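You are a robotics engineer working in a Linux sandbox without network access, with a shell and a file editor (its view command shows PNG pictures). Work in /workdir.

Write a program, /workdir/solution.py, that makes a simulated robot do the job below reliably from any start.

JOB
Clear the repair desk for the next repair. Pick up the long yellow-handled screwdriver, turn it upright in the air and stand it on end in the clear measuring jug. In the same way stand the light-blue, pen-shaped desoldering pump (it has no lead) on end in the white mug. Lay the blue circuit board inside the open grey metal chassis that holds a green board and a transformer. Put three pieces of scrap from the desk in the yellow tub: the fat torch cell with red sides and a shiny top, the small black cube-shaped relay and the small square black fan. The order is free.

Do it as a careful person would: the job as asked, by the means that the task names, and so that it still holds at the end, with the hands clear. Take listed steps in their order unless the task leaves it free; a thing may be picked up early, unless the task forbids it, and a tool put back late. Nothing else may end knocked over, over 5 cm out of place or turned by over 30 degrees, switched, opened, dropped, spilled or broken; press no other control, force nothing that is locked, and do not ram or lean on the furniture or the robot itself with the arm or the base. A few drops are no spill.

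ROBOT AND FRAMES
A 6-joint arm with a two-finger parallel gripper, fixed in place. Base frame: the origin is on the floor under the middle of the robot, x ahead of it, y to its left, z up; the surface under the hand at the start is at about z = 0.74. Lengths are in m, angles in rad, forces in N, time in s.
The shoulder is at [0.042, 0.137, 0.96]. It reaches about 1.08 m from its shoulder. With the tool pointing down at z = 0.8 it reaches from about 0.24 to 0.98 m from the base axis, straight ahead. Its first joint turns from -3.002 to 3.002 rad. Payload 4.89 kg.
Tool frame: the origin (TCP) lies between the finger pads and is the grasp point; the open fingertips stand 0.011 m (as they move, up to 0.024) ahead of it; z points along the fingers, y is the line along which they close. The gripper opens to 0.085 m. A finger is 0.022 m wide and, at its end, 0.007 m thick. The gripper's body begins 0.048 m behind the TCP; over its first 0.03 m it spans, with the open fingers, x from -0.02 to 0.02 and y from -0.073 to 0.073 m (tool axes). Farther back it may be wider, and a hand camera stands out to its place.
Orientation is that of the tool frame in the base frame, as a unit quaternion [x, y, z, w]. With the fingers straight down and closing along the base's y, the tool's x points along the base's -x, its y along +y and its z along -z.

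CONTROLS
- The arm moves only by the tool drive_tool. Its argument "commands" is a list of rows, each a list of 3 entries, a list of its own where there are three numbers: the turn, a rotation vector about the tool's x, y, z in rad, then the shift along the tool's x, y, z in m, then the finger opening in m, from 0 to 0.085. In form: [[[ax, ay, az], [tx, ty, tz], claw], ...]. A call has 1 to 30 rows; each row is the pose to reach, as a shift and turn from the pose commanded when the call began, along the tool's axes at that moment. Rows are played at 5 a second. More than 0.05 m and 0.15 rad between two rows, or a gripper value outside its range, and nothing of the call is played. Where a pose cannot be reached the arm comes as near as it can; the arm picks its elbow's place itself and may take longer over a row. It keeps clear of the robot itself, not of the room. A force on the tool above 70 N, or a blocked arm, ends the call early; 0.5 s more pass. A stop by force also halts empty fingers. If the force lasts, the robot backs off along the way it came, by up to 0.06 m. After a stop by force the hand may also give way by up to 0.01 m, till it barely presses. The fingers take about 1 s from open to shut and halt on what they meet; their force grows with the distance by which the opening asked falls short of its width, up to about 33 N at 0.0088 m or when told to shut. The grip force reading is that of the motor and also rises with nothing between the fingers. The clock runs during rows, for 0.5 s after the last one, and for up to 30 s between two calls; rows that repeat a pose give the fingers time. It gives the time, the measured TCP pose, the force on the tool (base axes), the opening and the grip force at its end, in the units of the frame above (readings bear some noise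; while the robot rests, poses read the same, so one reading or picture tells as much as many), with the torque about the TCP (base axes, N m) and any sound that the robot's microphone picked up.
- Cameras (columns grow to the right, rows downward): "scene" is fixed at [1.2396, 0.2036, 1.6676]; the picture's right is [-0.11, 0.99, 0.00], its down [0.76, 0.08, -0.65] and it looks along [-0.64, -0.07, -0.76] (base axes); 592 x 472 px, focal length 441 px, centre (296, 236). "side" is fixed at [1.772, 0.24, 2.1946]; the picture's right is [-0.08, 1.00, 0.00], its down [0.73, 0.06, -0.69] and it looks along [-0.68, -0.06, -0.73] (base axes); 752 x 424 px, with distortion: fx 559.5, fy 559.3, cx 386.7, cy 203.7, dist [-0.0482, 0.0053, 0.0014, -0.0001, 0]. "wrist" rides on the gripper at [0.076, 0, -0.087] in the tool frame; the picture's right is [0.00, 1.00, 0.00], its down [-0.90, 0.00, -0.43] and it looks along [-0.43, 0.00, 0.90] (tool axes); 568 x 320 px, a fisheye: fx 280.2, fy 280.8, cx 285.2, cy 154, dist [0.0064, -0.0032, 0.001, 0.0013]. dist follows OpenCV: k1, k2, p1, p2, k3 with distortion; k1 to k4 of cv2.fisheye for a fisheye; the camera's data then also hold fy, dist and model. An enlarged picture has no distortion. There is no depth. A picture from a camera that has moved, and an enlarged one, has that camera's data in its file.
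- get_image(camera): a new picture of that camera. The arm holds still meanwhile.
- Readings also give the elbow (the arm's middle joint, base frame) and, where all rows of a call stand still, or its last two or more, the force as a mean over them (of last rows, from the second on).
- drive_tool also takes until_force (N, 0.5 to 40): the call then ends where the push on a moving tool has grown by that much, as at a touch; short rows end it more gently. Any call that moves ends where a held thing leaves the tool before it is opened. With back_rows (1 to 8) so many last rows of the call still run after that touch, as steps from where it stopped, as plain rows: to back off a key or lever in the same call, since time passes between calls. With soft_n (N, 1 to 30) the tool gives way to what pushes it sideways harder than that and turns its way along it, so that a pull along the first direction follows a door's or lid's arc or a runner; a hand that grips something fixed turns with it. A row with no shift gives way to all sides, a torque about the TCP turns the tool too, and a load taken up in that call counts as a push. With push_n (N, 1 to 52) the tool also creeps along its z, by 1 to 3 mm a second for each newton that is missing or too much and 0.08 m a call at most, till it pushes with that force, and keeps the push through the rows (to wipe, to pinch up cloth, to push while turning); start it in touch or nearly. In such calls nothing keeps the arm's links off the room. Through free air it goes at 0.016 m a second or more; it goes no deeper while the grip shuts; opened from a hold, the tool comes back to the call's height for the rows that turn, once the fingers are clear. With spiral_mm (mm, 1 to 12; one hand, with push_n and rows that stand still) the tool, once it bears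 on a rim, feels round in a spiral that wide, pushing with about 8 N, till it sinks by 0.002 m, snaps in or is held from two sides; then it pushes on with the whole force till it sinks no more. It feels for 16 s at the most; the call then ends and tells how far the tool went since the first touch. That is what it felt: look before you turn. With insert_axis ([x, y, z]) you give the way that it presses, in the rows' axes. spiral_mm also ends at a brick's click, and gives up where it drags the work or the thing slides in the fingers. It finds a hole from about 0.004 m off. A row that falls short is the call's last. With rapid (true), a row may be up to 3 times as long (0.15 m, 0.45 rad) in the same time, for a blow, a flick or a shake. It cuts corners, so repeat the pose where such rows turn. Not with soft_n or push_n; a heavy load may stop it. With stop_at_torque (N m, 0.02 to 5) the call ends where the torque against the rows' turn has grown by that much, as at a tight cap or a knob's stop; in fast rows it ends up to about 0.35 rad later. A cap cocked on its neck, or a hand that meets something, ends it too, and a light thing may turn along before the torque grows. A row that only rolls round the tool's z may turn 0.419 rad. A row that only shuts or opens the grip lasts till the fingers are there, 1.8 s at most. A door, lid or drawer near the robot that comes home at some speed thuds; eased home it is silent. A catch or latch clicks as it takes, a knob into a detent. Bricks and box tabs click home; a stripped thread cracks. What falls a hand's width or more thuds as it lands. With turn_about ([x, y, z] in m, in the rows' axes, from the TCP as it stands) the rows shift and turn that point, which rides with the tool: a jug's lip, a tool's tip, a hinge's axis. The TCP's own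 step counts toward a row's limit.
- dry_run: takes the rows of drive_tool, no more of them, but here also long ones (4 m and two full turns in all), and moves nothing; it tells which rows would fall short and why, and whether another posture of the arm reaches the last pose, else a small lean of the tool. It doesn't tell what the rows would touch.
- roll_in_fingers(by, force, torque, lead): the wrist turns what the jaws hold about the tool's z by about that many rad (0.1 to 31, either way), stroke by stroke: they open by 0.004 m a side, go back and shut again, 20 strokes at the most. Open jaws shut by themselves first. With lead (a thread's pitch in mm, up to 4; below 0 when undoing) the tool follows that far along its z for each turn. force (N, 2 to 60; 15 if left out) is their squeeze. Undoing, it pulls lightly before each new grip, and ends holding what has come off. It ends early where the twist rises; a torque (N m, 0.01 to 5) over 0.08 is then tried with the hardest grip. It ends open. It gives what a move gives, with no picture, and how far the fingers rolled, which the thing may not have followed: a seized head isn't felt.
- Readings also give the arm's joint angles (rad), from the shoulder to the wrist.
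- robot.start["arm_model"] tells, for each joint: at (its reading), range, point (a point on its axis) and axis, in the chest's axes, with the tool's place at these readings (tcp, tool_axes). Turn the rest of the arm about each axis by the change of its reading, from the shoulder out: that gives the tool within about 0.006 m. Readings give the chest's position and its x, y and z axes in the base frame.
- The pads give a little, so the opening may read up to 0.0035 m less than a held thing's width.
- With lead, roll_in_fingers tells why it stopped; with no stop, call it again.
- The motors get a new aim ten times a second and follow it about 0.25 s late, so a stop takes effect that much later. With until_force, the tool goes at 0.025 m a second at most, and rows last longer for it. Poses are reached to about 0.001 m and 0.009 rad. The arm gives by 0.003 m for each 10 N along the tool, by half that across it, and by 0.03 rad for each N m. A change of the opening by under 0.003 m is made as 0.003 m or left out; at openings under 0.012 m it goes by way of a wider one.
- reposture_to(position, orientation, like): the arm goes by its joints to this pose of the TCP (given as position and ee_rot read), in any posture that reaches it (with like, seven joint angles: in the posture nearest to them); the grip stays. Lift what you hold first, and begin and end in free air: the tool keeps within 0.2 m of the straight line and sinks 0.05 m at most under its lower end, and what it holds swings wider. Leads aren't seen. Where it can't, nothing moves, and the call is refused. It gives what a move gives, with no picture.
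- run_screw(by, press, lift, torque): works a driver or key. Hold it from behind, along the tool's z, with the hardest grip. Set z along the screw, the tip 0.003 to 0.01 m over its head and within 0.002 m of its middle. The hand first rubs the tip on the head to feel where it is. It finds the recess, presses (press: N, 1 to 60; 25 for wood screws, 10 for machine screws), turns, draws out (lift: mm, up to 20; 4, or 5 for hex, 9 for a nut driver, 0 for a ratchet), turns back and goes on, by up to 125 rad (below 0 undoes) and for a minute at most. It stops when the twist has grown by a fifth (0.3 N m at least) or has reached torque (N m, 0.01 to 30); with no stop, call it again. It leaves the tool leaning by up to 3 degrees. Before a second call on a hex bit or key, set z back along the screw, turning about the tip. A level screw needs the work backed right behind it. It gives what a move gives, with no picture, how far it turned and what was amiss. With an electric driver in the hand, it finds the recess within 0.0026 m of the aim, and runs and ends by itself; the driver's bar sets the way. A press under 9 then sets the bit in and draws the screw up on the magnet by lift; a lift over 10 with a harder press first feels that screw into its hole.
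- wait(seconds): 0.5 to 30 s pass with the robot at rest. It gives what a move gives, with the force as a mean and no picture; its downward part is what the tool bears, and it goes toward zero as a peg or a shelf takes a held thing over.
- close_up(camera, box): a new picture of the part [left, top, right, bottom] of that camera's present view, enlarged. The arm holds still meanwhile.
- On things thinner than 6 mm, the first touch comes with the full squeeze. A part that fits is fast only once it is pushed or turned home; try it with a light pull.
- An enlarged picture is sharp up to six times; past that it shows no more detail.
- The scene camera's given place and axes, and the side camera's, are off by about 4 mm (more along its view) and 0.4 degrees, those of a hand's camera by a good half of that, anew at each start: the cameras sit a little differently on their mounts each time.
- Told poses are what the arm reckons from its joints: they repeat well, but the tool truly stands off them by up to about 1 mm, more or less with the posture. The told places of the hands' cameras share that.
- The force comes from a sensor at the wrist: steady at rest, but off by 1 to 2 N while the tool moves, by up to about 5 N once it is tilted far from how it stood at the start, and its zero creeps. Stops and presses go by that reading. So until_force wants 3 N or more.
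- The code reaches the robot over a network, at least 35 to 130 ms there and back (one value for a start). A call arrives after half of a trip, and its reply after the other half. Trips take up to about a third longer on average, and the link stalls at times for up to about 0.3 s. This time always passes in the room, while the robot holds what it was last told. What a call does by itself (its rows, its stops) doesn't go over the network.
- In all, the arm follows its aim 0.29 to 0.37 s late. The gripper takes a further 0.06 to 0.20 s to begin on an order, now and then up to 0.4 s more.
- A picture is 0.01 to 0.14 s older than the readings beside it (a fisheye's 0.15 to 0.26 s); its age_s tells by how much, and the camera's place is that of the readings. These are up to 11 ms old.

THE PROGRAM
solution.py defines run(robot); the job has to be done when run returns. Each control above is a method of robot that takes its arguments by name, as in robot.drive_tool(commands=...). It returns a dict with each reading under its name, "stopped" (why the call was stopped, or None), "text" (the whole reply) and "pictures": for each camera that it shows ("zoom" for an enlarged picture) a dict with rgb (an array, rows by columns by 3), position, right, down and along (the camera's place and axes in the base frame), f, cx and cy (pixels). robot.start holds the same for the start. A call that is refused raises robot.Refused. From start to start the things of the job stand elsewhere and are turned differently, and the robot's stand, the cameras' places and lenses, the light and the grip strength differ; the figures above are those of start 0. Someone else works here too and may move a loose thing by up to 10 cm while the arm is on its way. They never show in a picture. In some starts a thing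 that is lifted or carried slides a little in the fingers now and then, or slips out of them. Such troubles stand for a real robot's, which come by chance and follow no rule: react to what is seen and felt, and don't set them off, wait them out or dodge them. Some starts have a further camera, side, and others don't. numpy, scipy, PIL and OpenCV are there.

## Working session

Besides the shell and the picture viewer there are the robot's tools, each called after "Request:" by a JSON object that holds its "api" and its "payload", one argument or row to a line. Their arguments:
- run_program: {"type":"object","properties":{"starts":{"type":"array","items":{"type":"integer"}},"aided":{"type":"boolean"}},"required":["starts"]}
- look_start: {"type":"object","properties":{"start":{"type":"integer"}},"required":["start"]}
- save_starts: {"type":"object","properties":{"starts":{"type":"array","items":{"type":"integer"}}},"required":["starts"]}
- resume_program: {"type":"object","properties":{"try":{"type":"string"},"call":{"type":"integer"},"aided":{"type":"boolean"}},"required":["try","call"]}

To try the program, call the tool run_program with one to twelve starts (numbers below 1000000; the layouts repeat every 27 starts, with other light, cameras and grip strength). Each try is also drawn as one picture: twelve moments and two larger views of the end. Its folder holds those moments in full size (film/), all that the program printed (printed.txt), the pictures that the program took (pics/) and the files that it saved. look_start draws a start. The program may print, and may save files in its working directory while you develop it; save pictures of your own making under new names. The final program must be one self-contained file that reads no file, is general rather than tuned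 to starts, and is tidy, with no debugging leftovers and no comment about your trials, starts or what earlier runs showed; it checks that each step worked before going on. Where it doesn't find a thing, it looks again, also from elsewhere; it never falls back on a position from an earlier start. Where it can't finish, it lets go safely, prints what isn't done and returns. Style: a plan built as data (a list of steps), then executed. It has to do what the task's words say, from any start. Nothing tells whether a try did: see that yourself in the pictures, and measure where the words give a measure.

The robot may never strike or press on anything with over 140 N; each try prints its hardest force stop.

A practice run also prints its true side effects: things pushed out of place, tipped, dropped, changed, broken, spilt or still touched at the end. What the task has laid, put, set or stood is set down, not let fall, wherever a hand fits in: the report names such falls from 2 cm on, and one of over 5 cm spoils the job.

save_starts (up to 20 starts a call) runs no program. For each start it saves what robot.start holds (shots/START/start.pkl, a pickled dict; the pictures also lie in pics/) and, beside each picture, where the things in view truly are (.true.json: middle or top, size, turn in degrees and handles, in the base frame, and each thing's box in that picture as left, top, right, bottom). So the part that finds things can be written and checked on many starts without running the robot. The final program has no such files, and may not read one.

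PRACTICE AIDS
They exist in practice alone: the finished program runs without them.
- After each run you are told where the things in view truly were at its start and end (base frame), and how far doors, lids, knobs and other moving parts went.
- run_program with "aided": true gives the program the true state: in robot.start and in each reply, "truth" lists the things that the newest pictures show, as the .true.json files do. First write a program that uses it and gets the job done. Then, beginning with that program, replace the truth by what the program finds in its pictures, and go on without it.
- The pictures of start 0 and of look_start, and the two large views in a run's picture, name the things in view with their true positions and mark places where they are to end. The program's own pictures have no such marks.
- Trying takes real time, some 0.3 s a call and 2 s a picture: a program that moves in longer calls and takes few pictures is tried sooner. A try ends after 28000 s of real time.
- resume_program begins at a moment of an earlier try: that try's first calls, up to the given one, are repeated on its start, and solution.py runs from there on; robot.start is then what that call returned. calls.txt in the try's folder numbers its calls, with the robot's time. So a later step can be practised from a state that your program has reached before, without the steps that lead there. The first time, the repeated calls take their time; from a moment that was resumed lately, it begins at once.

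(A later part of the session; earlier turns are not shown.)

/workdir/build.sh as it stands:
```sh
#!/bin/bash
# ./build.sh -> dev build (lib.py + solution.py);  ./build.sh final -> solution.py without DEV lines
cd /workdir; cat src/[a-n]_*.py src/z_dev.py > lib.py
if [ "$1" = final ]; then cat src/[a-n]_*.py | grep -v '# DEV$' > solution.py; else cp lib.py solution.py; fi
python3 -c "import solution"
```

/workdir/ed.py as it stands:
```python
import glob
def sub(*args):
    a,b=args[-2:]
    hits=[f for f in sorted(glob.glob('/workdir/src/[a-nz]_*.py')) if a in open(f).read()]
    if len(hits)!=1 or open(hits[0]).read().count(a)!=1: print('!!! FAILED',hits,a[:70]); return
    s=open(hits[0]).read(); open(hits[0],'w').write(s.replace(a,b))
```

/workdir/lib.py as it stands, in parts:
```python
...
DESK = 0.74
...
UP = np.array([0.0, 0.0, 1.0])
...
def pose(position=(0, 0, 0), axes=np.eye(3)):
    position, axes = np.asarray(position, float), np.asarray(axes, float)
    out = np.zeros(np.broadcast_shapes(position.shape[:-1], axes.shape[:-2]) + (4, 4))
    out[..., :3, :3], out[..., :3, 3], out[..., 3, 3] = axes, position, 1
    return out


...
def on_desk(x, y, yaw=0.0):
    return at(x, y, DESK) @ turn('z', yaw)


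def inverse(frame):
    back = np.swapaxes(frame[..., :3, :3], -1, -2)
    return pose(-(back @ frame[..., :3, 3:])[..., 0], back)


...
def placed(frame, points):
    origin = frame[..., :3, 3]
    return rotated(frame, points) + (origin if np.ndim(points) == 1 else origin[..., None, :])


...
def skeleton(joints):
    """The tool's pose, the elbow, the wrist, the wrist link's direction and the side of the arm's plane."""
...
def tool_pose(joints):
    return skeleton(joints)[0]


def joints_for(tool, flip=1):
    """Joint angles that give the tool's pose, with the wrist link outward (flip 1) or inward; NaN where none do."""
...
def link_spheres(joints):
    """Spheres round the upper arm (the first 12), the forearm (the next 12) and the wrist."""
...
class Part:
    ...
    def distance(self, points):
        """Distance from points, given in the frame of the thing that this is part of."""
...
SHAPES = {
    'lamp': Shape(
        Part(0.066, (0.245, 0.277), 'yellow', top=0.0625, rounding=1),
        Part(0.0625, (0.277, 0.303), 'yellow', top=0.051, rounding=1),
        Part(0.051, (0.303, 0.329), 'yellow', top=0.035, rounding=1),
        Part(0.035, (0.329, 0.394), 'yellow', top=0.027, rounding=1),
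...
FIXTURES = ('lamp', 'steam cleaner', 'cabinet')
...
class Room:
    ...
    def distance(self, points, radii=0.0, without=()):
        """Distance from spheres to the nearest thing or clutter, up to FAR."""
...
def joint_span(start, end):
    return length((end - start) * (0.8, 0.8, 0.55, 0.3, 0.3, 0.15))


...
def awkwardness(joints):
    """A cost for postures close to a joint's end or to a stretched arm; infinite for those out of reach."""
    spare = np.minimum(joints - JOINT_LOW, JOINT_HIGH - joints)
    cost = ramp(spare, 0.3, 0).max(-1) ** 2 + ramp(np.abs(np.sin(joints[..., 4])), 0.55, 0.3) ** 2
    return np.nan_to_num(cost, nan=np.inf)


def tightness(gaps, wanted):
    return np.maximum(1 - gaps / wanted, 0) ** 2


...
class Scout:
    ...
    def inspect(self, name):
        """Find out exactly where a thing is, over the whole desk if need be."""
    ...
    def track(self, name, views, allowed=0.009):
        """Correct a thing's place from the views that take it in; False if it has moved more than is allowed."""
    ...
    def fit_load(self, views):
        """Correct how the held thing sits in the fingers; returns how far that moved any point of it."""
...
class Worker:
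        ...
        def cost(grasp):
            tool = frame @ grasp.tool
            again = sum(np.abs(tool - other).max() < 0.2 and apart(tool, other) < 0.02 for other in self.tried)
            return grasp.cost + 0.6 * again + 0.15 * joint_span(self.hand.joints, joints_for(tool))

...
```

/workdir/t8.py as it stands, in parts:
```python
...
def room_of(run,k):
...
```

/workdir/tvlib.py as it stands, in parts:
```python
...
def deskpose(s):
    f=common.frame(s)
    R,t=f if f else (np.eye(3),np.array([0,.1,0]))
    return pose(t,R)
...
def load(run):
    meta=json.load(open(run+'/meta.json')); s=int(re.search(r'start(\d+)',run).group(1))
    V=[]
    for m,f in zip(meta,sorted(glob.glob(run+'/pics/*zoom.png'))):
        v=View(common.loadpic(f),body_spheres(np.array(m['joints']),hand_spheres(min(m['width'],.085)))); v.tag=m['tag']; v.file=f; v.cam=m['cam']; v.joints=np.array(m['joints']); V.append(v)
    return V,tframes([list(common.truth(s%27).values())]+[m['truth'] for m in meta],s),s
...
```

```bash
cd /workdir && cat src/g_vision.py src/h_find.py src/z_dev.py; cat t8.py; python3 lg.py 025_122 | tail -40
```

```text
# ---------------------------------------------------------------- seeing

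class View:
    """An enlarged picture with its camera; the robot's own body, given as spheres, is masked out."""

    def __init__(self, shot, body):
        self.raw, self.gain = shot['rgb'], 1.0
        axes = Rotation.from_matrix(np.stack([shot['right'], shot['down'], shot['along']], -1)).as_matrix()
        self.frame = pose(shot['position'], axes)
        self.focus = shot['f']
        self.lens = np.array([[self.focus, 0, shot['cx'] - 0.5], [0, self.focus, shot['cy'] - 0.5], [0, 0, 1]])
        self.free = self.beside_robot = np.pad(np.ones(np.array(self.raw.shape[:2]) - 4, np.uint8), 2)
        depths = placed(inverse(self.frame), body[:, :3])[:, 2]
        for spot, radius, depth in zip(self.pixels(body[:, :3]), body[:, 3], depths):
            if depth > 0.045:
                cv2.circle(self.free, (int(spot[0]), int(spot[1])), int(1.2 * self.focus * (radius + 0.003) / depth), 0, -1)

    @cached_property
    def rgb(self):
        return (self.gain * self.raw).astype(np.float32)

    @property
    def eye(self):
        return self.frame[:3, 3]

    def pixels(self, points, frames=np.eye(4)):
        """Where points, given in these frames, lie in the picture."""
        lens = (self.lens @ (inverse(self.frame) @ frames)[..., :3, :]).astype(np.float32)
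        spots = np.asarray(points, np.float32) @ np.swapaxes(lens[..., :3], -1, -2) + lens[..., None, :, 3]
        return np.where(spots[..., 2:] > 0.02, spots[..., :2] / np.maximum(spots[..., 2:], 0.02), np.float32(-1))

    def cover(self, solids):
        """The pixels that these solids, each a shape and its frame, cover."""
        covered = np.zeros_like(self.beside_robot)
        for shape, frame in solids:
            points = shape.edges[0]
            points = points[placed(inverse(self.frame) @ frame, points)[:, 2] > 0.03]
            if len(points):
                cv2.fillConvexPoly(covered, cv2.convexHull(self.pixels(points, frame).astype(np.int32)), 1)
        return covered

    def without(self, solids, openings=()):
        """This view, from now on leaving out what these solids hide, other than through their openings."""
        hidden = self.cover([(shape, frame) for shape, frame in solids if not shape.clear]) > self.cover(openings)
        self.free = self.beside_robot > hidden
        return self

    def cells(self, pixels):
        """Row and column indices of pixels, those outside the picture moved onto its border."""
        return tuple(np.clip(pixels[..., 1 - k] + 0.5, 0, self.free.shape[k] - 1).astype(int) for k in (0, 1))

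    @cached_property
    def colours(self):
        """How far each pixel shows each of COLOURS, from 0 to 255."""
        smooth = cv2.GaussianBlur(self.rgb / 255, (0, 0), 0.8)
        hue, saturation, value = cv2.split(cv2.cvtColor(smooth, cv2.COLOR_RGB2HSV))
        chroma = saturation * value
        grey = ramp(chroma, 0.12, 0.07)
        strokes = cv2.morphologyEx(np.sqrt(value), cv2.MORPH_TOPHAT, np.ones((7, 7)))

        def tint(middle, spread, pale, full):
            off = np.abs((hue - middle + 180) % 360 - 180)
            return ramp(off, spread + 5, spread - 2) * ramp(saturation, pale, full) * ramp(chroma, 0.05, 0.1)

        maps = [0 * hue, tint(55, 10, 0.28, 0.45), tint(43, 12, 0.08, 0.16) * ramp(saturation, 0.52, 0.42),
                tint(140, 25, 0.15, 0.3), tint(190, 12, 0.35, 0.47), tint(223, 11, 0.18, 0.4), tint(353, 13, 0.25, 0.42),
                grey * ramp(value, 0.58, 0.4), grey * (0.3 * ramp(value, 0.55, 0.4) + 0.7 * ramp(value, 0.38, 0.24)),
                ramp(value, 0.45, 0.65) * ramp(saturation, 0.25, 0.15),
                grey * ramp(cv2.dilate(strokes, np.ones((3, 3))), 0.03, 0.13)]
        return (255 * np.stack(maps, -1)).astype(np.uint8)

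    @cached_property
    def edges(self):
        """Thin edges as the cosine and sine of twice their direction, in a pyramid of growing blur."""
        smooth = cv2.GaussianBlur(np.sqrt(self.rgb + 20), (0, 0), 1.0)
        dx, dy = (cv2.Scharr(smooth, -1, *order) / 32 for order in ((1, 0), (0, 1)))
        double = np.stack([(dy * dy - dx * dx).mean(-1), (-2 * dx * dy).mean(-1)], -1)
        size = np.sqrt(length(double))
        normal = np.arctan2(-double[..., 1], -double[..., 0]) / 2
        rows, columns = np.indices(size.shape, np.float32)
        sides = [cv2.remap(size, columns + way * np.cos(normal), rows + way * np.sin(normal), cv2.INTER_LINEAR)
                 for way in (-1, 1)]
        grain = np.percentile(size, 30) + 0.004
        strength = (size >= np.maximum(*sides)) * (0.7 * ramp(size, 1.5 * grain, 4 * grain) + 0.3 * ramp(size, 0, 0.6))
        levels = [cv2.GaussianBlur((unit(double) * strength[..., None]).astype(np.float32), (0, 0), 1.2) * 2.9]
        while len(levels) < 6:
            levels.append(cv2.GaussianBlur(cv2.pyrDown(levels[-1]), (0, 0), 0.9) * 2)
        return levels

    def agreement(self, shape, frames, blur):
        """For each frame: how well the shape's edges and its colours match the picture, and how much of it is in sight."""
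        point, run, first, second, crease, colour = shape.edges
        eyes = placed(inverse(frames), self.eye)
        facing = [eyes @ normal.T > (point * normal).sum(-1) for normal in (first, second)]
        outline = facing[0] != facing[1]
        shown = np.where(outline, 1, crease * (facing[0] | shape.clear)).astype(np.float32)
        some = shown.any(0)
        spots = self.pixels(point[some], frames)
        along = self.pixels((point + run)[some], frames) - spots
        extent = length(along) + 1e-6
        weight = shown[:, some] * extent * self.free[self.cells(spots)]
        level = int(np.clip(np.round(np.log2(blur * self.focus / length(eyes - shape.middle).mean() / 1.2)), 0, 5))
        found = cv2.remap(self.edges[level], spots / 2 ** level, None, cv2.INTER_LINEAR)
        x, y = along[..., 0], along[..., 1]
        match = np.clip((found[..., 0] * (x * x - y * y) + found[..., 1] * 2 * x * y) / extent ** 2, -0.3, 1.1)
        in_sight = mean_of(weight > 0, shown[:, some] * length(run[some]))

        outside = self.cells(self.pixels((point + max(0.003, blur) * unit(first + second))[some], frames))
        spilt = mean_of(self.colours[(*outside, colour[some])], weight * (outline & (colour > 0))[:, some])
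        point, area, colour = shape.faces
        inside = self.cells(self.pixels(point, frames))
        area = np.maximum(eyes @ area.T - (point * area).sum(-1), 0) * self.free[inside]
        return mean_of(match, weight), (mean_of(self.colours[(*inside, colour)], area) - 0.7 * spilt) / 255, in_sight


def balance(views):
    """Bring one camera's views of the desk to a standard brightness and the bright desk top to its grey."""
    if not views:
        return 1.0
    pixels = np.concatenate([view.raw[view.beside_robot > 0][::20] for view in views]) + 0.5
    brightness = pixels.mean(1)
    middle, low, high = np.percentile(brightness, (50, 78, 93))
    cast = np.where(pixels.max(1, keepdims=True) < 248, pixels / brightness[:, None] / (0.965, 1.02, 1.015), 1)
    gain = 125 / middle / np.clip(np.median(cast[(brightness >= low) & (brightness <= high)], 0), 0.88, 1.12)
    for view in views:
        view.gain = gain
    return gain


# ---------------------------------------------------------------- finding things

def score(shape, views, frames, blur, least_sight=0.3):
    """The match of the shape at each of some frames that lie close together, over all views; 1 would be perfect."""
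    total, sights = np.zeros(len(frames)), 0.0
    for view in views:
        if view.free[view.cells(view.pixels(shape.edges[0], frames[:4]))].any():
            edges, colours, in_sight = view.agreement(shape, frames, blur)
            total += in_sight * (0.55 * edges + 0.45 * colours if shape.parts[0].colour else 1.25 * edges)
            sights += in_sight
    return total / (np.maximum(sights, least_sight) + 0.08 * len(views))


def climb(judge, frame, spread, radius, finest, count=40):
    """Move the frame to where judge(frames, blur) is highest; spread gives the doubt along and about its own axes."""
    spread, centre, lever = np.array(spread, float), np.zeros(6), np.r_[1, 1, 1, [0.5 * radius] * 3]

    def moved(steps):
        return frame @ pose(steps[..., :3]) @ twisted(steps[..., 3:])

    size = (spread * lever).max()
    while size > 0.3 * finest:
        steps = RANDOM.normal(size=(count // 2, 6)) * np.minimum(spread, size / lever)
        steps = centre + np.concatenate([steps, -steps])
        marks = judge(moved(steps), max(finest, min(0.6 * size, 0.2 * radius)))
        centre = np.average(steps[np.argsort(marks)[-4:]], 0, (1, 2, 4, 8))
        size *= 0.72
    return moved(centre), judge(moved(centre)[None], finest)[0]


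def fit(shape, views, frame, doubt, finest):
    """The best frame on the desk near this one, however it is turned, and its score."""
    judge = partial(score, shape, views, least_sight=0.9)
    found = climb(judge, frame, (doubt, doubt, 0, 0, 0, 0.25 * bool(shape.symmetry)), shape.radius, finest)
    if not shape.symmetry:
        return found
    turned = found[0] @ turn('z', round_angles(72)[4:72 // shape.symmetry - 3])
    other = turned[judge(turned, 0.003).argmax()]
    return max(found, climb(judge, other, (0.006, 0.006, 0, 0, 0, 0.1), shape.radius, finest), key=itemgetter(1))


def likely_spots(shape, views, ground):
    """The best places, in a grid of desk points (NaN where barred), for the middle of the shape's main body."""
    body, inside = shape.parts[0], ~np.isnan(ground[..., 0])
    foot, top = (ring[:, 2].mean() for ring in body.outline())
    points, levels = ground[inside], at(0, 0, np.arange(0.7 * top + 0.3 * foot, foot - 0.001, -0.08))
    votes, sights = np.zeros((2, len(levels), len(points)))
    for view in views:
        cells = view.cells(view.pixels(points, levels))
        if body.colour:
            votes += view.colours[(*cells, COLOURS.index(body.colour))] / 255 * view.free[cells]
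            sights += view.free[cells]
            continue
        near = np.flatnonzero(view.free[cells][0])
        for some in np.array_split(near, 1 + len(near) // 2000) if len(near) else ():
            edges, _, in_sight = view.agreement(shape.rim, pose(points[some]), 0.004)
            votes[:, some] += edges * in_sight
            sights[:, some] += in_sight
    marks = np.zeros(inside.shape)
    marks[inside] = np.min(votes / (sights + 0.2 + 0.08 * len(views)), 0)
    if body.colour:
        size = 0.6 * body.top.min() / GRID
        marks = ndimage.gaussian_filter(marks, size) - 0.7 * ndimage.gaussian_filter(marks, 3 * size)
    peaks = inside & (marks > 0.01 + 0.15 * marks.max()) & (marks == ndimage.maximum_filter(marks, 5))
    count = 100 if shape.radius < 0.06 else 12
    return [np.nanmean(ground, (0, 1)), *ground[peaks][np.argsort(-marks[peaks])[:count]]]


def search(shape, views, spots, finest, yaws=None):
    """The frames near these spots where the shape matches best, with their scores, the best first."""
    body = np.concatenate(shape.parts[0].outline())
    steps = np.linspace(-0.45, 0.45, 7) if shape.parts[0].colour else [0]
    x, y, yaw = combinations(steps, steps, yaws or round_angles(24)[:24 // (shape.symmetry or 24)])
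    offsets = turn('z', yaw) @ pose(np.c_[x, y, 0 * x] * np.ptp(body, axis=0) - body.mean(0) * (1, 1, 0))
    guesses = []
    for spot in spots:
        marks = score(shape, views, pose(spot) @ offsets, 0.002 + 0.04 * shape.radius, 0.9)
        guesses += [(pose(spot) @ offsets[k], marks[k]) for k in np.argsort(-marks)[:1 + int(shape.radius / 0.07)]]
    guesses = sorted(guesses, key=itemgetter(1), reverse=True)[:8]
    found = [fit(shape, views, frame, 0.003 + 0.08 * shape.radius, finest)
             for frame, mark in guesses if mark > 0.6 * guesses[0][1]]
    return sorted(found, key=itemgetter(1), reverse=True)


class Desk:
    """The part of the desk top that lies within the arm's reach, told from the floor by its colour."""

    def __init__(self, views):
        x, y = np.meshgrid(*[np.arange(-1.3, 1.4, GRID)] * 2, indexing='ij')
        self.points, votes = np.stack([x, y, 0 * x + DESK], -1), np.zeros(x.shape)
        for view in views:
            cells = view.cells(view.pixels(self.points))
            red, _, blue = np.moveaxis(cv2.blur(view.rgb, (5, 5))[cells], -1, 0)
            votes += view.beside_robot[cells] * np.where(blue > 0.92 * red, blue > 0.4 * np.percentile(view.rgb[..., 2], 93), -0.5)
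        near = (length(self.points[..., :2] - SHOULDER[:2]) < 1.1) & (STAND[0].distance(self.points) > 0.08)
        plain = ndimage.binary_opening(near & (votes > 0), np.ones((7, 7)))
        patches = ndimage.label(ndimage.binary_dilation(plain, iterations=8))[0] * plain
        largest = np.argwhere(patches == 1 + np.bincount(patches.ravel(), minlength=2)[1:].argmax())
        if not len(largest):
            raise Setback('the desk is not to be seen')
        outline = cv2.convexHull(largest[:, ::-1].astype(np.int32))
        hull = cv2.fillConvexPoly(np.zeros(x.shape, np.uint8), outline, 1)
        self.beyond = GRID * (ndimage.distance_transform_edt(hull == 0) - ndimage.distance_transform_edt(hull))
        self.middle = self.points[self.beyond < 0].mean(0)
        self.corners = self.points[tuple(cv2.approxPolyDP(outline, 5, True)[:, 0, ::-1].T)]

    def back(self):
        """Spots all over the far part of the desk, and the turn that sets a thing's y toward its front edge."""
        sides = np.roll(self.corners, 1, 0) - self.corners
        k = length(sides).argmax()
        inward = unit(np.cross(sides[k], UP))
        inward *= np.sign(inward @ (self.middle - self.corners[k]))
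        spots = self.ground(0.25)[::20, ::20].reshape(-1, 3)
        return spots[(spots - self.corners[k]) @ inward > 0.5], np.arctan2(inward[0], -inward[1])

    def overhang(self, points):
        """How far these points lie beyond the desk's edge; below 0 over the desk."""
        return ndimage.map_coordinates(self.beyond, ((points - self.points[0, 0]) / GRID).T[:2], order=0, cval=1.0)

    def ground(self, margin, centre=SHOULDER, radius=2.0):
        """The grid points within a margin of the desk and a radius of the centre; NaN between them."""
        inside = (self.beyond < margin) & (length(self.points[..., :2] - centre[:2]) < radius)
        return np.where(inside[..., None], self.points, np.nan)[ndimage.find_objects(inside.astype(int))[0]]


class Clutter:
    """The low things that have no shape of their own here: the space through which no view shows bare desk."""

    def __init__(self, views, desk, solids):
        ground = desk.ground(0.05)
        inside = ~np.isnan(ground[..., 0])
        self.origin = np.nanmin(ground, (0, 1))
        points = ground[inside][:, None] + np.outer(np.arange(20) * GRID, UP)
        votes = sum(self.evidence(view, desk, solids)[view.cells(view.pixels(points))] for view in views)
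        filled = np.zeros(inside.shape + (46,), bool)
        filled[inside, :20] = np.cumprod(votes > 0, 1)
        filled = ndimage.binary_opening(filled, np.ones((2, 2, 1)))
        self.gaps = (GRID * ndimage.distance_transform_edt(~filled)).astype(np.float32)

    @staticmethod
    def evidence(view, desk, solids):
        """For each pixel: 1 where it shows an unknown thing on the desk, below 0 where bare desk, else 0."""
        smooth = cv2.GaussianBlur(np.log(view.rgb + 20), (0, 0), 1.3)
        steep = length(cv2.morphologyEx(smooth, cv2.MORPH_GRADIENT, np.ones((5, 5)))) > 0.12
        tinted = view.colours[..., 1:COLOURS.index('slate')].max(-1) > 128
        patches = ndimage.label(~steep & ~tinted & (view.rgb[..., 2] > 50))[0]
        bare = (patches > 0) & (np.bincount(patches.ravel())[patches] > 4000)
        bare = cv2.erode(cv2.dilate(bare.astype(np.uint8), np.ones((15, 15))), np.ones((7, 7)))
        spots = view.pixels(desk.points[desk.beyond < -0.02]).astype(np.int32)
        spots, on_top = spots[(spots != -1).any(1)], np.zeros_like(bare)
        if len(spots):
            cv2.fillConvexPoly(on_top, cv2.convexHull(spots), 1)
        unknown = cv2.dilate(view.cover(solids), np.ones((17, 17))) == 0
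        return (on_top & view.beside_robot) * np.where(bare, -3, unknown.astype(int))

    def distance(self, points):
        return ndimage.map_coordinates(self.gaps, ((points - self.origin) / GRID).T, order=1, cval=0.2)




import json, pickle, time
META, T0 = [], time.process_time()
def fmt(x):
    if isinstance(x, (list, tuple, np.ndarray)): return '[' + ' '.join(fmt(y) for y in x) + ']'
    return ('%.3f' % x if abs(x) < 3 else '%.1f' % x) if isinstance(x, (float, np.floating)) else str(x)
def note(*a):
    with open('log.txt', 'a') as f: f.write('%d #%d ' % (time.process_time() - T0, len(META) - 1) + ' '.join(fmt(x) for x in a) + '\n')
def shot_taken(cam, hand, reply):
    META.append(dict(tag='', cam=cam, t=hand.reading['t'], joints=hand.joints.tolist(), width=hand.width, truth=reply.get('truth', []), load=hand.load,
                     where={k: v.tolist() for k, v in {**hand.room.where, **{hand.load: f for _, f in hand.carried()}}.items()}))
    json.dump(META, open('meta.json', 'w'))
def dump(tag, scout):
    np.savez_compressed('clutter.npz', h=(scout.room.clutter.gaps == 0).sum(-1).astype(np.uint8), origin=scout.room.clutter.origin, shift=scout.scene_shift, wg=scout.wrist_gain, sg=scout.scene_gain)
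def carry_log(hand, poses):
    if hand.load:
        with open('carry.txt', 'a') as f: f.write(json.dumps([hand.load, placed(np.array(poses) @ hand.held, hand.room.shapes[hand.load].middle).round(3).tolist()]) + '\n')
def variant(robot):
    note('LEAN', LEAN)
    if 'scene' not in robot.start.get('pictures', {}):
        a = robot.get_image(camera='scene'); b = robot.get_image(camera='wrist'); w = robot.wait(seconds=0.5)
        robot.start = {**robot.start, **w, 'pictures': {**a['pictures'], **b['pictures']}}
from tvlib import *
import lib,types
lib.note=lambda *a:None
def room_of(run,k):
    m=json.load(open('runs/'+run+'/meta.json')); s=int(run.split('start')[1])
    room=Room(); room.where={n:np.array(f) for n,f in m[k]['where'].items()}
    def oh(p):
        P=placed(inverse(deskpose(s%27)),p); return -np.minimum(np.minimum(P[:,0]-.18,1-P[:,0]),P[:,1]+.6)
    room.desk=types.SimpleNamespace(overhang=oh)
    Z=np.load('runs/'+run+'/clutter.npz'); C=Clutter.__new__(Clutter); C.origin=Z['origin']
    C.gaps=(GRID*ndimage.distance_transform_edt(~(np.arange(46)<Z['h'][...,None]))).astype(np.float32); room.clutter=C
    return room,m
if __name__=='__main__':
    room,m=room_of('019_start75',34)
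    F=room.where['fan']; sh=SHAPES['fan']
    print({n:f[:2,3].round(3) for n,f in room.where.items()})
    for wo in ((),('clutter',),('clutter','jug'),('clutter','steam cleaner')):
        print(wo,room.distance(placed(F,sh.skin),without=('fan',*wo)).min())
    print(len(grasps(room,'fan',sh.grips,F)),[ (round(g.cost,1),g.tool[:3,2].round(2)) for g in grasps(room,'fan',sh.slides,F)[:5]])
    for n in ('jug','steam cleaner','lamp','tub'):
        j=room.where.pop(n)
        print(n,[round(g.cost,1) for g in grasps(room,'fan',sh.grips,F)[:3]],[ (round(g.cost,1),g.tool[:3,2].round(2)) for g in grasps(room,'fan',sh.slides,F)[:3]])
        room.where[n]=j
== 025_start122 lean 0.290 bo153 fa209 ce268 re341 sc440 pu493
#19 track board [1] [-6.1 25.7] .143
#19 SETBACK 91.5 the board has been moved
#27 load board [1.460 .004 .502] [.068 .102 .009] .459 .304 .069
#55 stop 312.5 row 19: the arm was blocked (forearm on something outside); [.900 .300 .200] [.620 -.030 .842] .022
#55 down .036 [.900 .300 .200]
#62 grasp [-.199 -.000 -.980] .047 1.787 None
#62 grasp [.199 .000 -.980] .047 1.792 None
#62 grasp [.000 .140 -.990] .035 2.510 None
#62 grasp [-.000 -.140 -.990] .035 2.516 None
#62 SLIDE screwdriver inf .000 [-.030 .085]
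#65 slid [.000 .300 .400]
#78 grasp [.000 .000 -1.000] .043 .634 None
```

```bash
cd /workdir && python3 lg.py 025_122 -v | sed -n '/#5[0-9]/p' | cut -c1-220; grep -n "" runs/025_start122/calls.txt | sed -n '1,3p' | cut -c1-300; ls runs/025_start122 | head -20
```

```text
#50 grasp [.366 .000 -.931] .046 .470 1.885
#53 shut relay .022 [.800 .700 -.100]
#54 load relay [.665 .450 1.183] [-.017 -.063 .027] .668 .592 .022
#54 placing 2.053 [.011 -.017 .032] [.214 -.014 .977] .010 [.159 -.013 -.987]
#55 load relay [1.148 -2.247 .998] [-.012 -.074 .052] .725 .584 .022
#55 stop 312.5 row 19: the arm was blocked (forearm on something outside); [.900 .300 .200] [.620 -.030 .842] .022
#55 down .036 [.900 .300 .200]
#57 load relay [-.118 -.376 -.077] [.032 -.003 .016] .670 .611 .022
#57 placing 1.797 [.033 .002 .031] [.136 -.105 .985] .004 [.308 -.103 -.946]
#58 load relay [3.4 -.019 .051] [.020 -.028 -.012] .655 .332 .022
#58 stop 336.9 row 22: force [-.600 -.700 1.100] [.617 -.009 .801] .022
#58 down -.003 [-.600 -.700 1.100]
1:1 2.8 s drive_tool
2:2 6.8 s drive_tool
3:3 7.0 s close_up
calls.txt
carry.txt
clutter.npz
film
film.png
log.txt
meta.json
pics
printed.txt
solution.py
```

```bash
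cd /workdir && cat > t9.py <<'E'
from t8 import *
room,m=room_of('025_start122',55)
j=np.array(m[55]['joints']); T=tool_pose(j); print(T[:3,3],T[:3,2])
lamp=room.where['lamp']; print('lamp est',lamp[:2,3],np.degrees(np.arctan2(lamp[1,0],lamp[0,0])), 'true',placed(deskpose(14),[.648,-.283,0]))
print('desk yaw',np.degrees(np.arctan2(deskpose(14)[1,0],deskpose(14)[0,0])))
for n in FIXTURES: print(n,placed(inverse(deskpose(14)),room.where[n][:3,3]))
for z in (.87,.86,.85,.842,.83,.81):
    T2=T.copy(); T2[:3,3]=(.620,-.030,z); q=joints_for(T2); L=link_spheres(q)
    out=[]
    for n in FIXTURES:
        for i,p in enumerate(SHAPES[n].parts):
            d=p.distance(placed(inverse(room.where[n]),L[:,:3]))-L[:,3]
            if d.min()<.05: out.append((n,i,int(d.argmin()),round(d.min(),4),placed(inverse(room.where[n]),L[d.argmin(),:3]).round(3)))
    print(z,out)
E
python3 t9.py
```

```text
[ 0.6229088  -0.03191864  0.9056679 ] [-0.1301741   0.08862429 -0.98752237]
lamp est [ 0.65077856 -0.18421949] -80.00000000000003 true [ 0.648 -0.183  0.   ]
desk yaw 0.0
lamp [ 0.65077856 -0.28421949  0.74      ]
steam cleaner [ 0.85915693 -0.30907221  0.74      ]
cabinet [0.93615783 0.38178523 0.74      ]
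0.87 [('lamp', 3, 23, np.float64(0.045), array([-0.065, -0.123,  0.384])), ('lamp', 4, 23, np.float64(0.0299), array([-0.065, -0.123,  0.384]))]
0.86 [('lamp', 1, 23, np.float64(0.0473), array([-0.065, -0.123,  0.374])), ('lamp', 2, 23, np.float64(0.0476), array([-0.065, -0.123,  0.374])), ('lamp', 3, 23, np.float64(0.0438), array([-0.065, -0.123,  0.374])), ('lamp', 4, 23, np.float64(0.0247), array([-0.065, -0.123,  0.374]))]
0.85 [('lamp', 1, 23, np.float64(0.0413), array([-0.065, -0.123,  0.364])), ('lamp', 2, 23, np.float64(0.044), array([-0.065, -0.123,  0.364])), ('lamp', 3, 23, np.float64(0.0425), array([-0.065, -0.123,  0.364])), ('lamp', 4, 23, np.float64(0.0203), array([-0.065, -0.123,  0.364]))]
0.842 [('lamp', 0, 23, np.float64(0.0442), array([-0.065, -0.123,  0.356])), ('lamp', 1, 23, np.float64(0.037), array([-0.065, -0.123,  0.356])), ('lamp', 2, 23, np.float64(0.0417), array([-0.065, -0.123,  0.356])), ('lamp', 3, 23, np.float64(0.0416), array([-0.065, -0.123,  0.356])), ('lamp', 4, 23, np.float64(0.0174), array([-0.065, -0.123,  0.356]))]
0.83 [('lamp', 0, 23, np.float64(0.0359), array([-0.065, -0.123,  0.344])), ('lamp', 1, 23, np.float64(0.0313), array([-0.065, -0.123,  0.344])), ('lamp', 2, 23, np.float64(0.0393), array([-0.065, -0.123,  0.344])), ('lamp', 3, 23, np.float64(0.0401), array([-0.065, -0.123,  0.344])), ('lamp', 4, 23, np.float64(0.0145), array([-0.065, -0.123,  0.344]))]
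0.81 [('lamp', 0, 23, np.float64(0.024), array([-0.065, -0.123,  0.324])), ('lamp', 1, 23, np.float64(0.0247), array([-0.065, -0.123,  0.324])), ('lamp', 2, 23, np.float64(0.0352), array([-0.065, -0.123,  0.324])), ('lamp', 3, 23, np.float64(0.0383), array([-0.065, -0.123,  0.324])), ('lamp', 4, 23, np.float64(0.0132), array([-0.065, -0.123,  0.324]))]
```

```bash
cd /workdir && grep -H -i "blocked" runs/*/log.txt runs/*/printed.txt | cut -c1-250; ls runs/014*; cat runs/014*/printed.txt | head -30 | cut -c1-250; cat src/x_creep.py
```

```text
runs/010_start0/log.txt:28 #23 stop 115.6 stopped in row 8: the arm was blocked (forearm on something outside);  [0.300 1.500 0.700]
runs/011_start0/log.txt:4 #-1 stop 236.2 stopped in row 25: the arm was blocked (forearm on something outside); [0.100 -0.400 0.300]
runs/012_start25/log.txt:38 #32 stop 149.3 stopped in row 13: the arm was blocked (forearm on something outside); [-0.900 0.200 -1.200] [0.872 0.274 0.877] 0.060
runs/012_start25/log.txt:40 #35 stop 166.9 stopped in row 14: the arm was blocked (forearm on something outside); [-0.700 0.200 -1.400] [0.866 0.275 0.864] 0.060
runs/012_start25/log.txt:42 #38 stop 183.3 stopped in row 12: the arm was blocked; the commanded pose is now the  [-1.600 -0.400 -1.800] [0.868 0.275 0.887] 0.060
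runs/014_start0/log.txt:0 #-1 stop 22.8 stopped in row 2: the arm was blocked (forearm on something outside);  [0.500 -2.200 5.3] [0.829 0.026 1.030] 0.019
runs/014_start0/log.txt:0 #-1 R [0.115 -0.020 0.300] [0.129 -0.023 0.296] [0.000 0.001 -0.001] [0.013 -0.003 -0.003] [0.001 0.001 0.000] [0.600 1.800 1.000 2.100 14.2] stopped in row 2: the arm was blocked (forearm on something outside); the commande
runs/014_start0/log.txt:0 #-1 stop 74.5 stopped in row 2: the arm was blocked (forearm on something outside);  [0.300 -2.400 5.5] [0.868 0.101 1.031] 0.019
runs/014_start0/log.txt:0 #-1 R [0.070 -0.085 0.300] [0.073 -0.100 0.298] [0.000 -0.000 -0.002] [0.003 -0.015 -0.000] [-0.000 -0.000 0.001] [0.500 1.100 1.000 1.000 14.8] stopped in row 2: the arm was blocked (forearm on something outside); the comma
runs/025_start122/log.txt:112 #55 stop 312.5 stopped in row 19: the arm was blocked (forearm on something outside); [0.900 0.300 0.200] [0.620 -0.030 0.842] 0.022
runs/004_start3/printed.txt:stopped in row 6: the arm was blocked; the commanded pose is now the measured one
runs/011_start0/printed.txt:<run_path>.Setback: stopped in row 25: the arm was blocked (forearm on something outside); the commanded pose is now the measured one
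calls.txt
film
film.png
log.txt
pics
printed.txt
solution.py
def run(robot):
    from scipy.optimize import least_squares
    w=Worker(robot); hand,room=w.hand,w.room
    room.where={k:pose(np.array(v)[:3,3],Rotation.from_matrix(np.array(v)[:3,:3]).as_matrix()) for k,v in WHERE.items()}
    hand.glide(at(0,0,HIGH-hand.aim[2,3])@hand.aim,.035); hand.grip(.02)
    c=room.where['lamp'][:3,3]
    def rel(j):
        _,el,wr,link,side=skeleton(j); d=c-wr
        return np.array([d@np.cross(side,UP),d@side,-d[2]])
    def J(r):
        full=lambda q:np.r_[q,q[1]+q[2]+.9,.6,0]
        return full(least_squares(lambda q:rel(full(q))-r,[-.4,.6,1.5]).x)
    for a,b in (((.135,-.02,.30),(.085,-.02,.30)),((.13,-.05,.30),(.08,-.05,.30)),((.10,-.115,.30),(.06,-.075,.30)),((0,-.145,.30),(0,-.10,.30)),((-.10,-.13,.27),(-.10,-.08,.27)),((.135,-.02,.36),(.075,-.02,.36))):
        a,b=np.array(a),np.array(b)
        try: hand.go(J(a-unit(b-a)*.03))
        except Setback as e: note(a,e); continue
        hand.glide(tool_pose(J(a)),.006); e0=rel(hand.joints)-a; p0=(hand.measured-hand.aim)[:3,3]; out=[]
        for r in np.linspace(a,b,int(length(b-a)/.002)+1)[1:]:
            why=hand.drive([tool_pose(J(r))]*2); e=rel(hand.joints)-r-e0; out.append(round(float(length(e))*1e3,1))
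            if why or length(e)>.0022: break
        note('R',r,rel(hand.joints),e0,e,(hand.measured-hand.aim)[:3,3]-p0,out[-5:],why,hand.reading['contact_force'])
        hand.glide(tool_pose(J(a-unit(b-a)*.03)),.015)
```

```bash
cd /workdir && cat > t9.py <<'E'
from t8 import *
import glob
room,m=room_of('025_start122',55)
j=np.array(m[55]['joints']); T=tool_pose(j)
T[:3,3]=(.62,-.03,.842); q=joints_for(T)
def rel(j,c):
    _,el,wr,link,side=skeleton(j); d=c-wr
    return np.array([d@np.cross(side,UP),d@side,-d[2], np.degrees(j[1]+j[2])-90])
print(q, rel(q,room.where['lamp'][:3,3]), rel(q,room.where['steam cleaner'][:3,3]))
print(skeleton(q)[1:3])
# all postures at pictures: least forearm gap to lamp
rows=[]
for f in sorted(glob.glob('runs/0[12]*/meta.json')):
    mm=json.load(open(f))
    for k,e in enumerate(mm):
        if 'where' in e and 'lamp' in e['where'] and 'joints' in e:
            s=int(f.split('start')[1].split('/')[0]); 
            lamp=deskpose(s%27)@on_desk(.649,-.284,np.radians(-75))
            lamp[2,3]=DESK
            j=np.array(e['joints']); 
            if len(j)!=6: continue
            L=link_spheres(j)
            d=np.min([p.distance(placed(inverse(lamp),L[:,:3]))-L[:,3] for p in SHAPES['lamp'].parts[:6]],0)
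            rows.append((d.min(),int(d.argmin()),f.split('/')[1],k,rel(j,lamp[:3,3]).round(3)))
rows.sort(key=lambda r:r[0]); last=None
for r in rows[:70]:
    if (r[2],r[1])!=last: print('%.4f'%r[0],*r[1:])
    last=(r[2],r[1])
E
python3 t9.py; python3 -c "
from PIL import Image
import glob
print(sorted(glob.glob('/workdir/runs/025_start122/film/*')))"
```

```text
[-0.31440971  0.43117472  1.8311585   2.1104023   1.52675926  0.38157347] [1.39220523e-01 7.51243923e-03 3.56115124e-01 3.96221455e+01] [ 0.34506983  0.04832011  0.35611512 39.62214546]
(array([ 0.2289165 , -0.05493107,  1.34610205]), array([ 0.51605949, -0.148309  ,  1.09611512]))
-0.0060 23 012_start0 30 [1.2600e-01 8.0000e-03 2.4100e-01 5.0203e+01]
-0.0050 23 010_start0 34 [1.2700e-01 6.0000e-03 2.4000e-01 5.0375e+01]
-0.0046 23 012_start25 47 [ 0.111 -0.049  0.274 24.763]
-0.0041 21 010_start0 23 [-0.084 -0.111  0.326 18.518]
-0.0031 23 012_start6 29 [ 0.092 -0.055  0.202 30.894]
0.0021 23 010_start0 33 [ 0.131  0.     0.271 47.281]
0.0035 23 012_start0 29 [1.3300e-01 5.0000e-03 2.7100e-01 4.7395e+01]
0.0038 22 015_start34 20 [-2.0000e-03 -1.2700e-01  2.1900e-01  4.4416e+01]
0.0038 23 015_start44 38 [ 1.310e-01 -1.100e-02  2.790e-01  3.542e+01]
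0.0040 23 015_start43 61 [1.3000e-01 1.0000e-03 3.1900e-01 3.5535e+01]
0.0042 23 025_start134 47 [ 0.123 -0.041  0.222 23.904]
0.0047 23 015_start33 19 [ 0.093 -0.082  0.213 30.493]
0.0055 21 019_start39 35 [-0.058 -0.129  0.25   4.194]
0.0057 22 025_start115 20 [-1.0000e-03 -1.2900e-01  2.1900e-01  4.4588e+01]
0.0061 23 019_start80 47 [ 0.125 -0.041  0.221 24.305]
0.0062 23 012_start6 19 [ 0.095 -0.082  0.212 30.837]
0.0068 23 019_start80 19 [ 0.124 -0.048  0.224 23.961]
0.0069 23 012_start25 48 [ 0.111 -0.049  0.364 15.711]
0.0076 23 019_start30 55 [ 1.2500e-01 -3.9000e-02  3.2700e-01  4.2754e+01]
0.0082 23 025_start134 20 [ 0.118 -0.033  0.2   24.477]
0.0083 23 012_start6 20 [ 0.093 -0.061  0.189 31.983]
0.0084 23 025_start133 39 [1.3600e-01 1.9000e-02 2.8700e-01 2.6883e+01]
0.0085 23 015_start34 56 [ 0.124 -0.045  0.311 44.874]
0.0086 23 012_start25 32 [ 0.103 -0.048  0.379 12.731]
0.0091 23 015_start41 58 [ 0.125 -0.045  0.316 44.244]
0.0092 23 010_start0 41 [1.4100e-01 4.0000e-03 2.4100e-01 5.1692e+01]
0.0092 23 025_start125 46 [ 1.3200e-01 -2.0000e-02  3.0300e-01  3.3186e+01]
0.0099 23 018_start46 21 [1.4000e-01 6.0000e-03 2.6000e-01 1.6799e+01]
0.0100 23 012_start25 38 [ 0.107 -0.037  0.382 12.961]
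0.0100 22 012_start6 30 [ 0.065 -0.063  0.174 28.258]
0.0101 24 019_start106 56 [ 0.037 -0.13   0.273 12.101]
0.0101 24 012_start6 45 [ 0.065 -0.12   0.249 23.789]
0.0102 22 019_start30 52 [-3.5000e-02 -1.3400e-01  2.3200e-01  3.9546e+01]
0.0103 23 025_start134 19 [ 0.127 -0.048  0.222 24.706]
0.0108 23 025_start133 57 [ 1.3500e-01 -1.4000e-02  3.1100e-01  2.4477e+01]
0.0109 23 012_start25 35 [ 0.109 -0.048  0.375 14.278]
0.0112 24 024_start131 20 [ 0.069 -0.118  0.254 30.378]
0.0113 24 015_start43 26 [ 2.900e-02 -1.340e-01  2.730e-01  3.055e+01]
0.0116 23 015_start33 20 [ 0.095 -0.063  0.188 32.498]
0.0116 23 018_start32 29 [ 0.105 -0.086  0.221 14.909]
0.0117 24 012_start6 46 [ 0.054 -0.123  0.222 24.019]
0.0118 23 025_start134 46 [ 0.135 -0.041  0.249 23.847]
0.0119 23 018_start79 51 [ 0.104 -0.087  0.273 24.305]
0.0119 24 019_start39 20 [-0.018 -0.136  0.284 14.966]
0.0122 23 010_start0 32 [1.3800e-01 4.0000e-03 3.1100e-01 4.2984e+01]
0.0122 23 015_start37 25 [ 0.101 -0.089  0.217 19.32 ]
0.0123 23 012_start25 46 [ 0.111 -0.049  0.374 14.679]
0.0126 23 019_start80 46 [ 0.135 -0.044  0.249 23.847]
0.0130 23 012_start6 21 [ 0.087 -0.109  0.246 27.342]
0.0130 23 024_start126 32 [ 0.113 -0.074  0.296 23.388]
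0.0130 23 018_start79 29 [ 0.092 -0.1    0.221 26.998]
0.0131 24 025_start125 51 [ 0.038 -0.133  0.225 29.92 ]
0.0131 23 015_start44 47 [ 1.3400e-01 -2.9000e-02  3.0500e-01  3.3186e+01]
0.0131 23 019_start36 47 [1.430e-01 2.200e-02 2.610e-01 2.631e+01]
0.0132 23 019_start80 20 [ 1.2400e-01 -2.5000e-02  1.9500e-01  2.5795e+01]
0.0132 23 015_start43 57 [ 1.4300e-01 -1.5000e-02  2.3500e-01  4.5791e+01]
0.0133 23 019_start106 37 [ 0.138 -0.     0.346 21.211]
0.0133 24 024_start132 21 [ 0.034 -0.137  0.24  17.831]
0.0135 23 025_start133 29 [ 0.094 -0.1    0.223 27.113]
0.0136 24 015_start44 52 [ 0.036 -0.134  0.226 29.576]
0.0140 23 024_start130 20 [ 0.081 -0.113  0.253 24.993]
0.0142 23 012_start6 18 [ 0.087 -0.11   0.246 27.342]
0.0143 22 025_start115 29 [-0.04  -0.137  0.24  38.285]
0.0145 23 018_start46 20 [1.4200e-01 1.0000e-02 2.9000e-01 1.4508e+01]
0.0145 23 019_start106 35 [ 0.117 -0.08   0.253 27.8  ]
0.0145 23 015_start33 18 [ 0.09  -0.109  0.244 27.915]
0.0145 23 019_start35 33 [ 0.107 -0.089  0.224 15.367]
0.0147 23 019_start106 29 [ 0.117 -0.08   0.253 27.915]
0.0148 23 015_start44 53 [ 2.6000e-02 -1.2400e-01  2.0000e-01  2.9691e+01]
0.0148 23 018_start32 28 [ 0.115 -0.083  0.249 15.596]
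['/workdir/runs/025_start122/film/00_0s.png', '/workdir/runs/025_start122/film/01_20s.png', '/workdir/runs/025_start122/film/02_71s.png', '/workdir/runs/025_start122/film/03_88s.png', '/workdir/runs/025_start122/film/04_113s.png', '/workdir/runs/025_start122/film/05_150s.png', '/workdir/runs/025_start122/film/06_180s.png', '/workdir/runs/025_start122/film/07_243s.png', '/workdir/runs/025_start122/film/08_290s.png', '/workdir/runs/025_start122/film/09_345s.png', '/workdir/runs/025_start122/film/10_433s.png', '/workdir/runs/025_start122/film/11_498s.png']
```

```bash
cd /workdir && cp -r src bak/src_ctx7_0 && python3 - <<'E'
from ed import sub
sub("""            slid = scout.fit_load(views)
            if placing and not scout.track(step.into, views):
                scout.inspect(step.into)
            elif placing and slid < 0.005:
                return placing
""","""            planned, slid = hand.held, scout.fit_load(views)
            if placing and not scout.track(step.into, views):
                scout.inspect(step.into)
            elif placing and slid < 0.005:
                hand.held = pose(hand.held[:3, 3], planned[:3, :3])
                return placing
""")
sub("""                cost[some] += np.fmin(awkwardness(joints) + 0.5 * joint_span(joints, posture), 9) / len(raised)
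""","""                strain = awkwardness(joints) + 0.5 * joint_span(joints, posture) + tightness(room.arm_gap(joints), 0.035)
                cost[some] += np.fmin(strain, 9) / len(raised)
""")
sub("""    def peril(self, points):""","""    def arm_gap(self, joints):
        \"\"\"The least gap from the arm's links to the things on the desk, for each posture.\"\"\"
        links = link_spheres(joints)
        return self.distance(links[..., :3], links[..., 3], ('clutter',)).min(-1)

    def peril(self, points):""")
E
./build.sh; cat tp.py; awk 'length>120 && !/# DEV$/ {print FILENAME": "FNR": "length}' src/[a-n]_*.py; which pyflakes flake8 pycodestyle; python3 -m pyflakes --version
```

```text
from tvlib import *
import lib,types
lib.note=lambda *a:None
for s in (range(int(sys.argv[1][3]),27,2) if sys.argv[1][:3]=='all' else map(int,sys.argv[1].split(','))):
    room=Room(); room.where=tframes([list(common.truth(k).values()) for k in range(s%27,40,27)],s); home=dict(room.where)
    def oh(p):
        P=placed(inverse(deskpose(s)),p); return -np.minimum(np.minimum(P[:,0]-.18,1-P[:,0]),P[:,1]+.6)
    room.desk=types.SimpleNamespace(overhang=oh)
    st=common.start(s); J=joints_for(at(*st['position'][:2],1.2)@turn('y',np.pi))
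    W=Worker.__new__(Worker); W.room=room; W.tried=[]; W.hand=types.SimpleNamespace(joints=J)
    out=[]
    def go(j,h,ld=False):
        t=time.time(); r=find_route(room,W.hand.joints,j,h,ld)
        if r is None: return ' NOROUTE'
        P=tool_pose(np.concatenate([joint_line(a,b) for a,b in zip(r,r[1:])]))[:,:3,3]
        W.hand.joints=j; return (' R%d h%d p%.0f %.1fs'%(len(r),100*(P[:,2].max()-DESK),room.peril(P[:len(P)*3//4]).max(),time.time()-t) if ld and '-r' in sys.argv else '')
    def slide(n,T,f,lim):
        way=best_slide(room,n,T,f,lim)
        if not way: return ''
        x=go(joints_for(room.where[n]@way[0].tool@at(0,0,-BACK_OFF)),hand_spheres(way[0].opening))+' SLIDE(%s %.1f t%.2f %dmm)'%(n,way[0].cost,way[0].tool[2,2],1000*apart(way[2],home[n])); room.move(n,way[2]); return x
    for step in PLAN:
        if isinstance(step,PushBack):
            h=home['tub']
            if apart(room.where['tub'],h)>NEAR_HOME: out.append('BACK'+slide('tub',[h,*places_round(h,(.01,.02,.03))],lambda f:50*apart(f,h),np.inf))
            continue
        if step.thing not in room.where or step.into not in room.where: continue
        t=time.time(); L=look_postures(room,step.thing,W.hand.joints,hand_spheres(.06),[]); x=go(L[0],hand_spheres(.06)) if len(L) else ' NOLOOK'
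        for n,sp in ((step.into,(0.,)),(step.thing,(0,-.4,.4))):
            if n==step.thing: g=W.choose_grasp(step); c=g.cost if g else np.inf
            else: c=trouble(room,n)
            y=slide(n,places_round(room.where[n],(.045,.09) if n==step.thing else (.06,.09,.12),sp),lambda f:trouble(room.supposing(n,f),n),c-.7) if c>2 else ''
            x+=y
            if y and n==step.thing: g=W.choose_grasp(step)
        if g is None: out.append('**'+step.thing+' no grasp'); del room.where[step.thing]; continue
        T=room.where[step.thing]@g.tool; x+=go(joints_for(T@at(0,0,-BACK_OFF)),hand_spheres(g.opening))
        sh=SHAPES[step.thing]; gap=room.clearance(joints_for(T@at(0,0,-np.linspace(0,BACK_OFF,5))),hand_spheres(g.opening),(step.thing,),True).min()
        del room.where[step.thing]; p=step.placing(room,inverse(g.tool),g.width,joints_for(T))
        if p is None: out.append('**'+step.thing+' no place'); continue
        x+=go(joints_for(room.where[step.into]@p.over@g.tool),with_load(hand_spheres(g.width),sh,inverse(g.tool)),True)
        out.append('%s %.1f t%.0f'%(step.thing[:2],g.cost,np.degrees(np.arccos(-T[2,2]*.99999)))+(' GAP%.0f'%(gap*1e3) if gap<.010 else '')+' %.1f'%p.cost+(' f%.0f'%(1e3*(placed(p.down,sh.middle)[2]-.004-sh.middle[2]-p.further)) if p.leant is None else '')+(' @%d,%d t%d'%(*(1e3*p.down[:2,3]),np.degrees(np.arccos(p.down[2,2]))))*(step.thing=='board')+x+(' %.0fs'%(time.time()-t))*(time.time()-t>12))
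        room.where[step.thing]=room.where[step.into]@(p.leant if p.leant is not None else at(*p.down[:2,3],.004 if p.down[2,3]<.02 or step.thing=='fan' else .024)@turn('z',np.arctan2(p.down[1,0],p.down[0,0]))); room.inside[step.thing]=step.into
    print(s,'T%.1f'%trouble(room.supposing('tub',home['tub']),'tub'),'; '.join(out),flush=True)
src/c_solid.py: 52: 122
src/d_shapes.py: 158: 124
src/g_vision.py: 17: 124
src/g_vision.py: 67: 121
src/g_vision.py: 92: 123
src/h_find.py: 95: 131
src/i_poses.py: 98: 121
src/i_poses.py: 183: 123
src/i_poses.py: 194: 121
src/i_poses.py: 255: 124
src/i_zhand.py: 64: 124
src/j_look.py: 107: 128
src/j_look.py: 114: 129
src/j_look.py: 117: 121
src/k_work.py: 81: 123
src/k_work.py: 102: 124
src/k_work.py: 146: 121which: no pyflakes in (/usr/local/sbin:/usr/local/bin:/usr/sbin:/usr/bin:/sbin:/bin)
which: no flake8 in (/usr/local/sbin:/usr/local/bin:/usr/sbin:/usr/bin:/sbin:/bin)
which: no pycodestyle in (/usr/local/sbin:/usr/local/bin:/usr/sbin:/usr/bin:/sbin:/bin)
python3.13: No module named pyflakes
```

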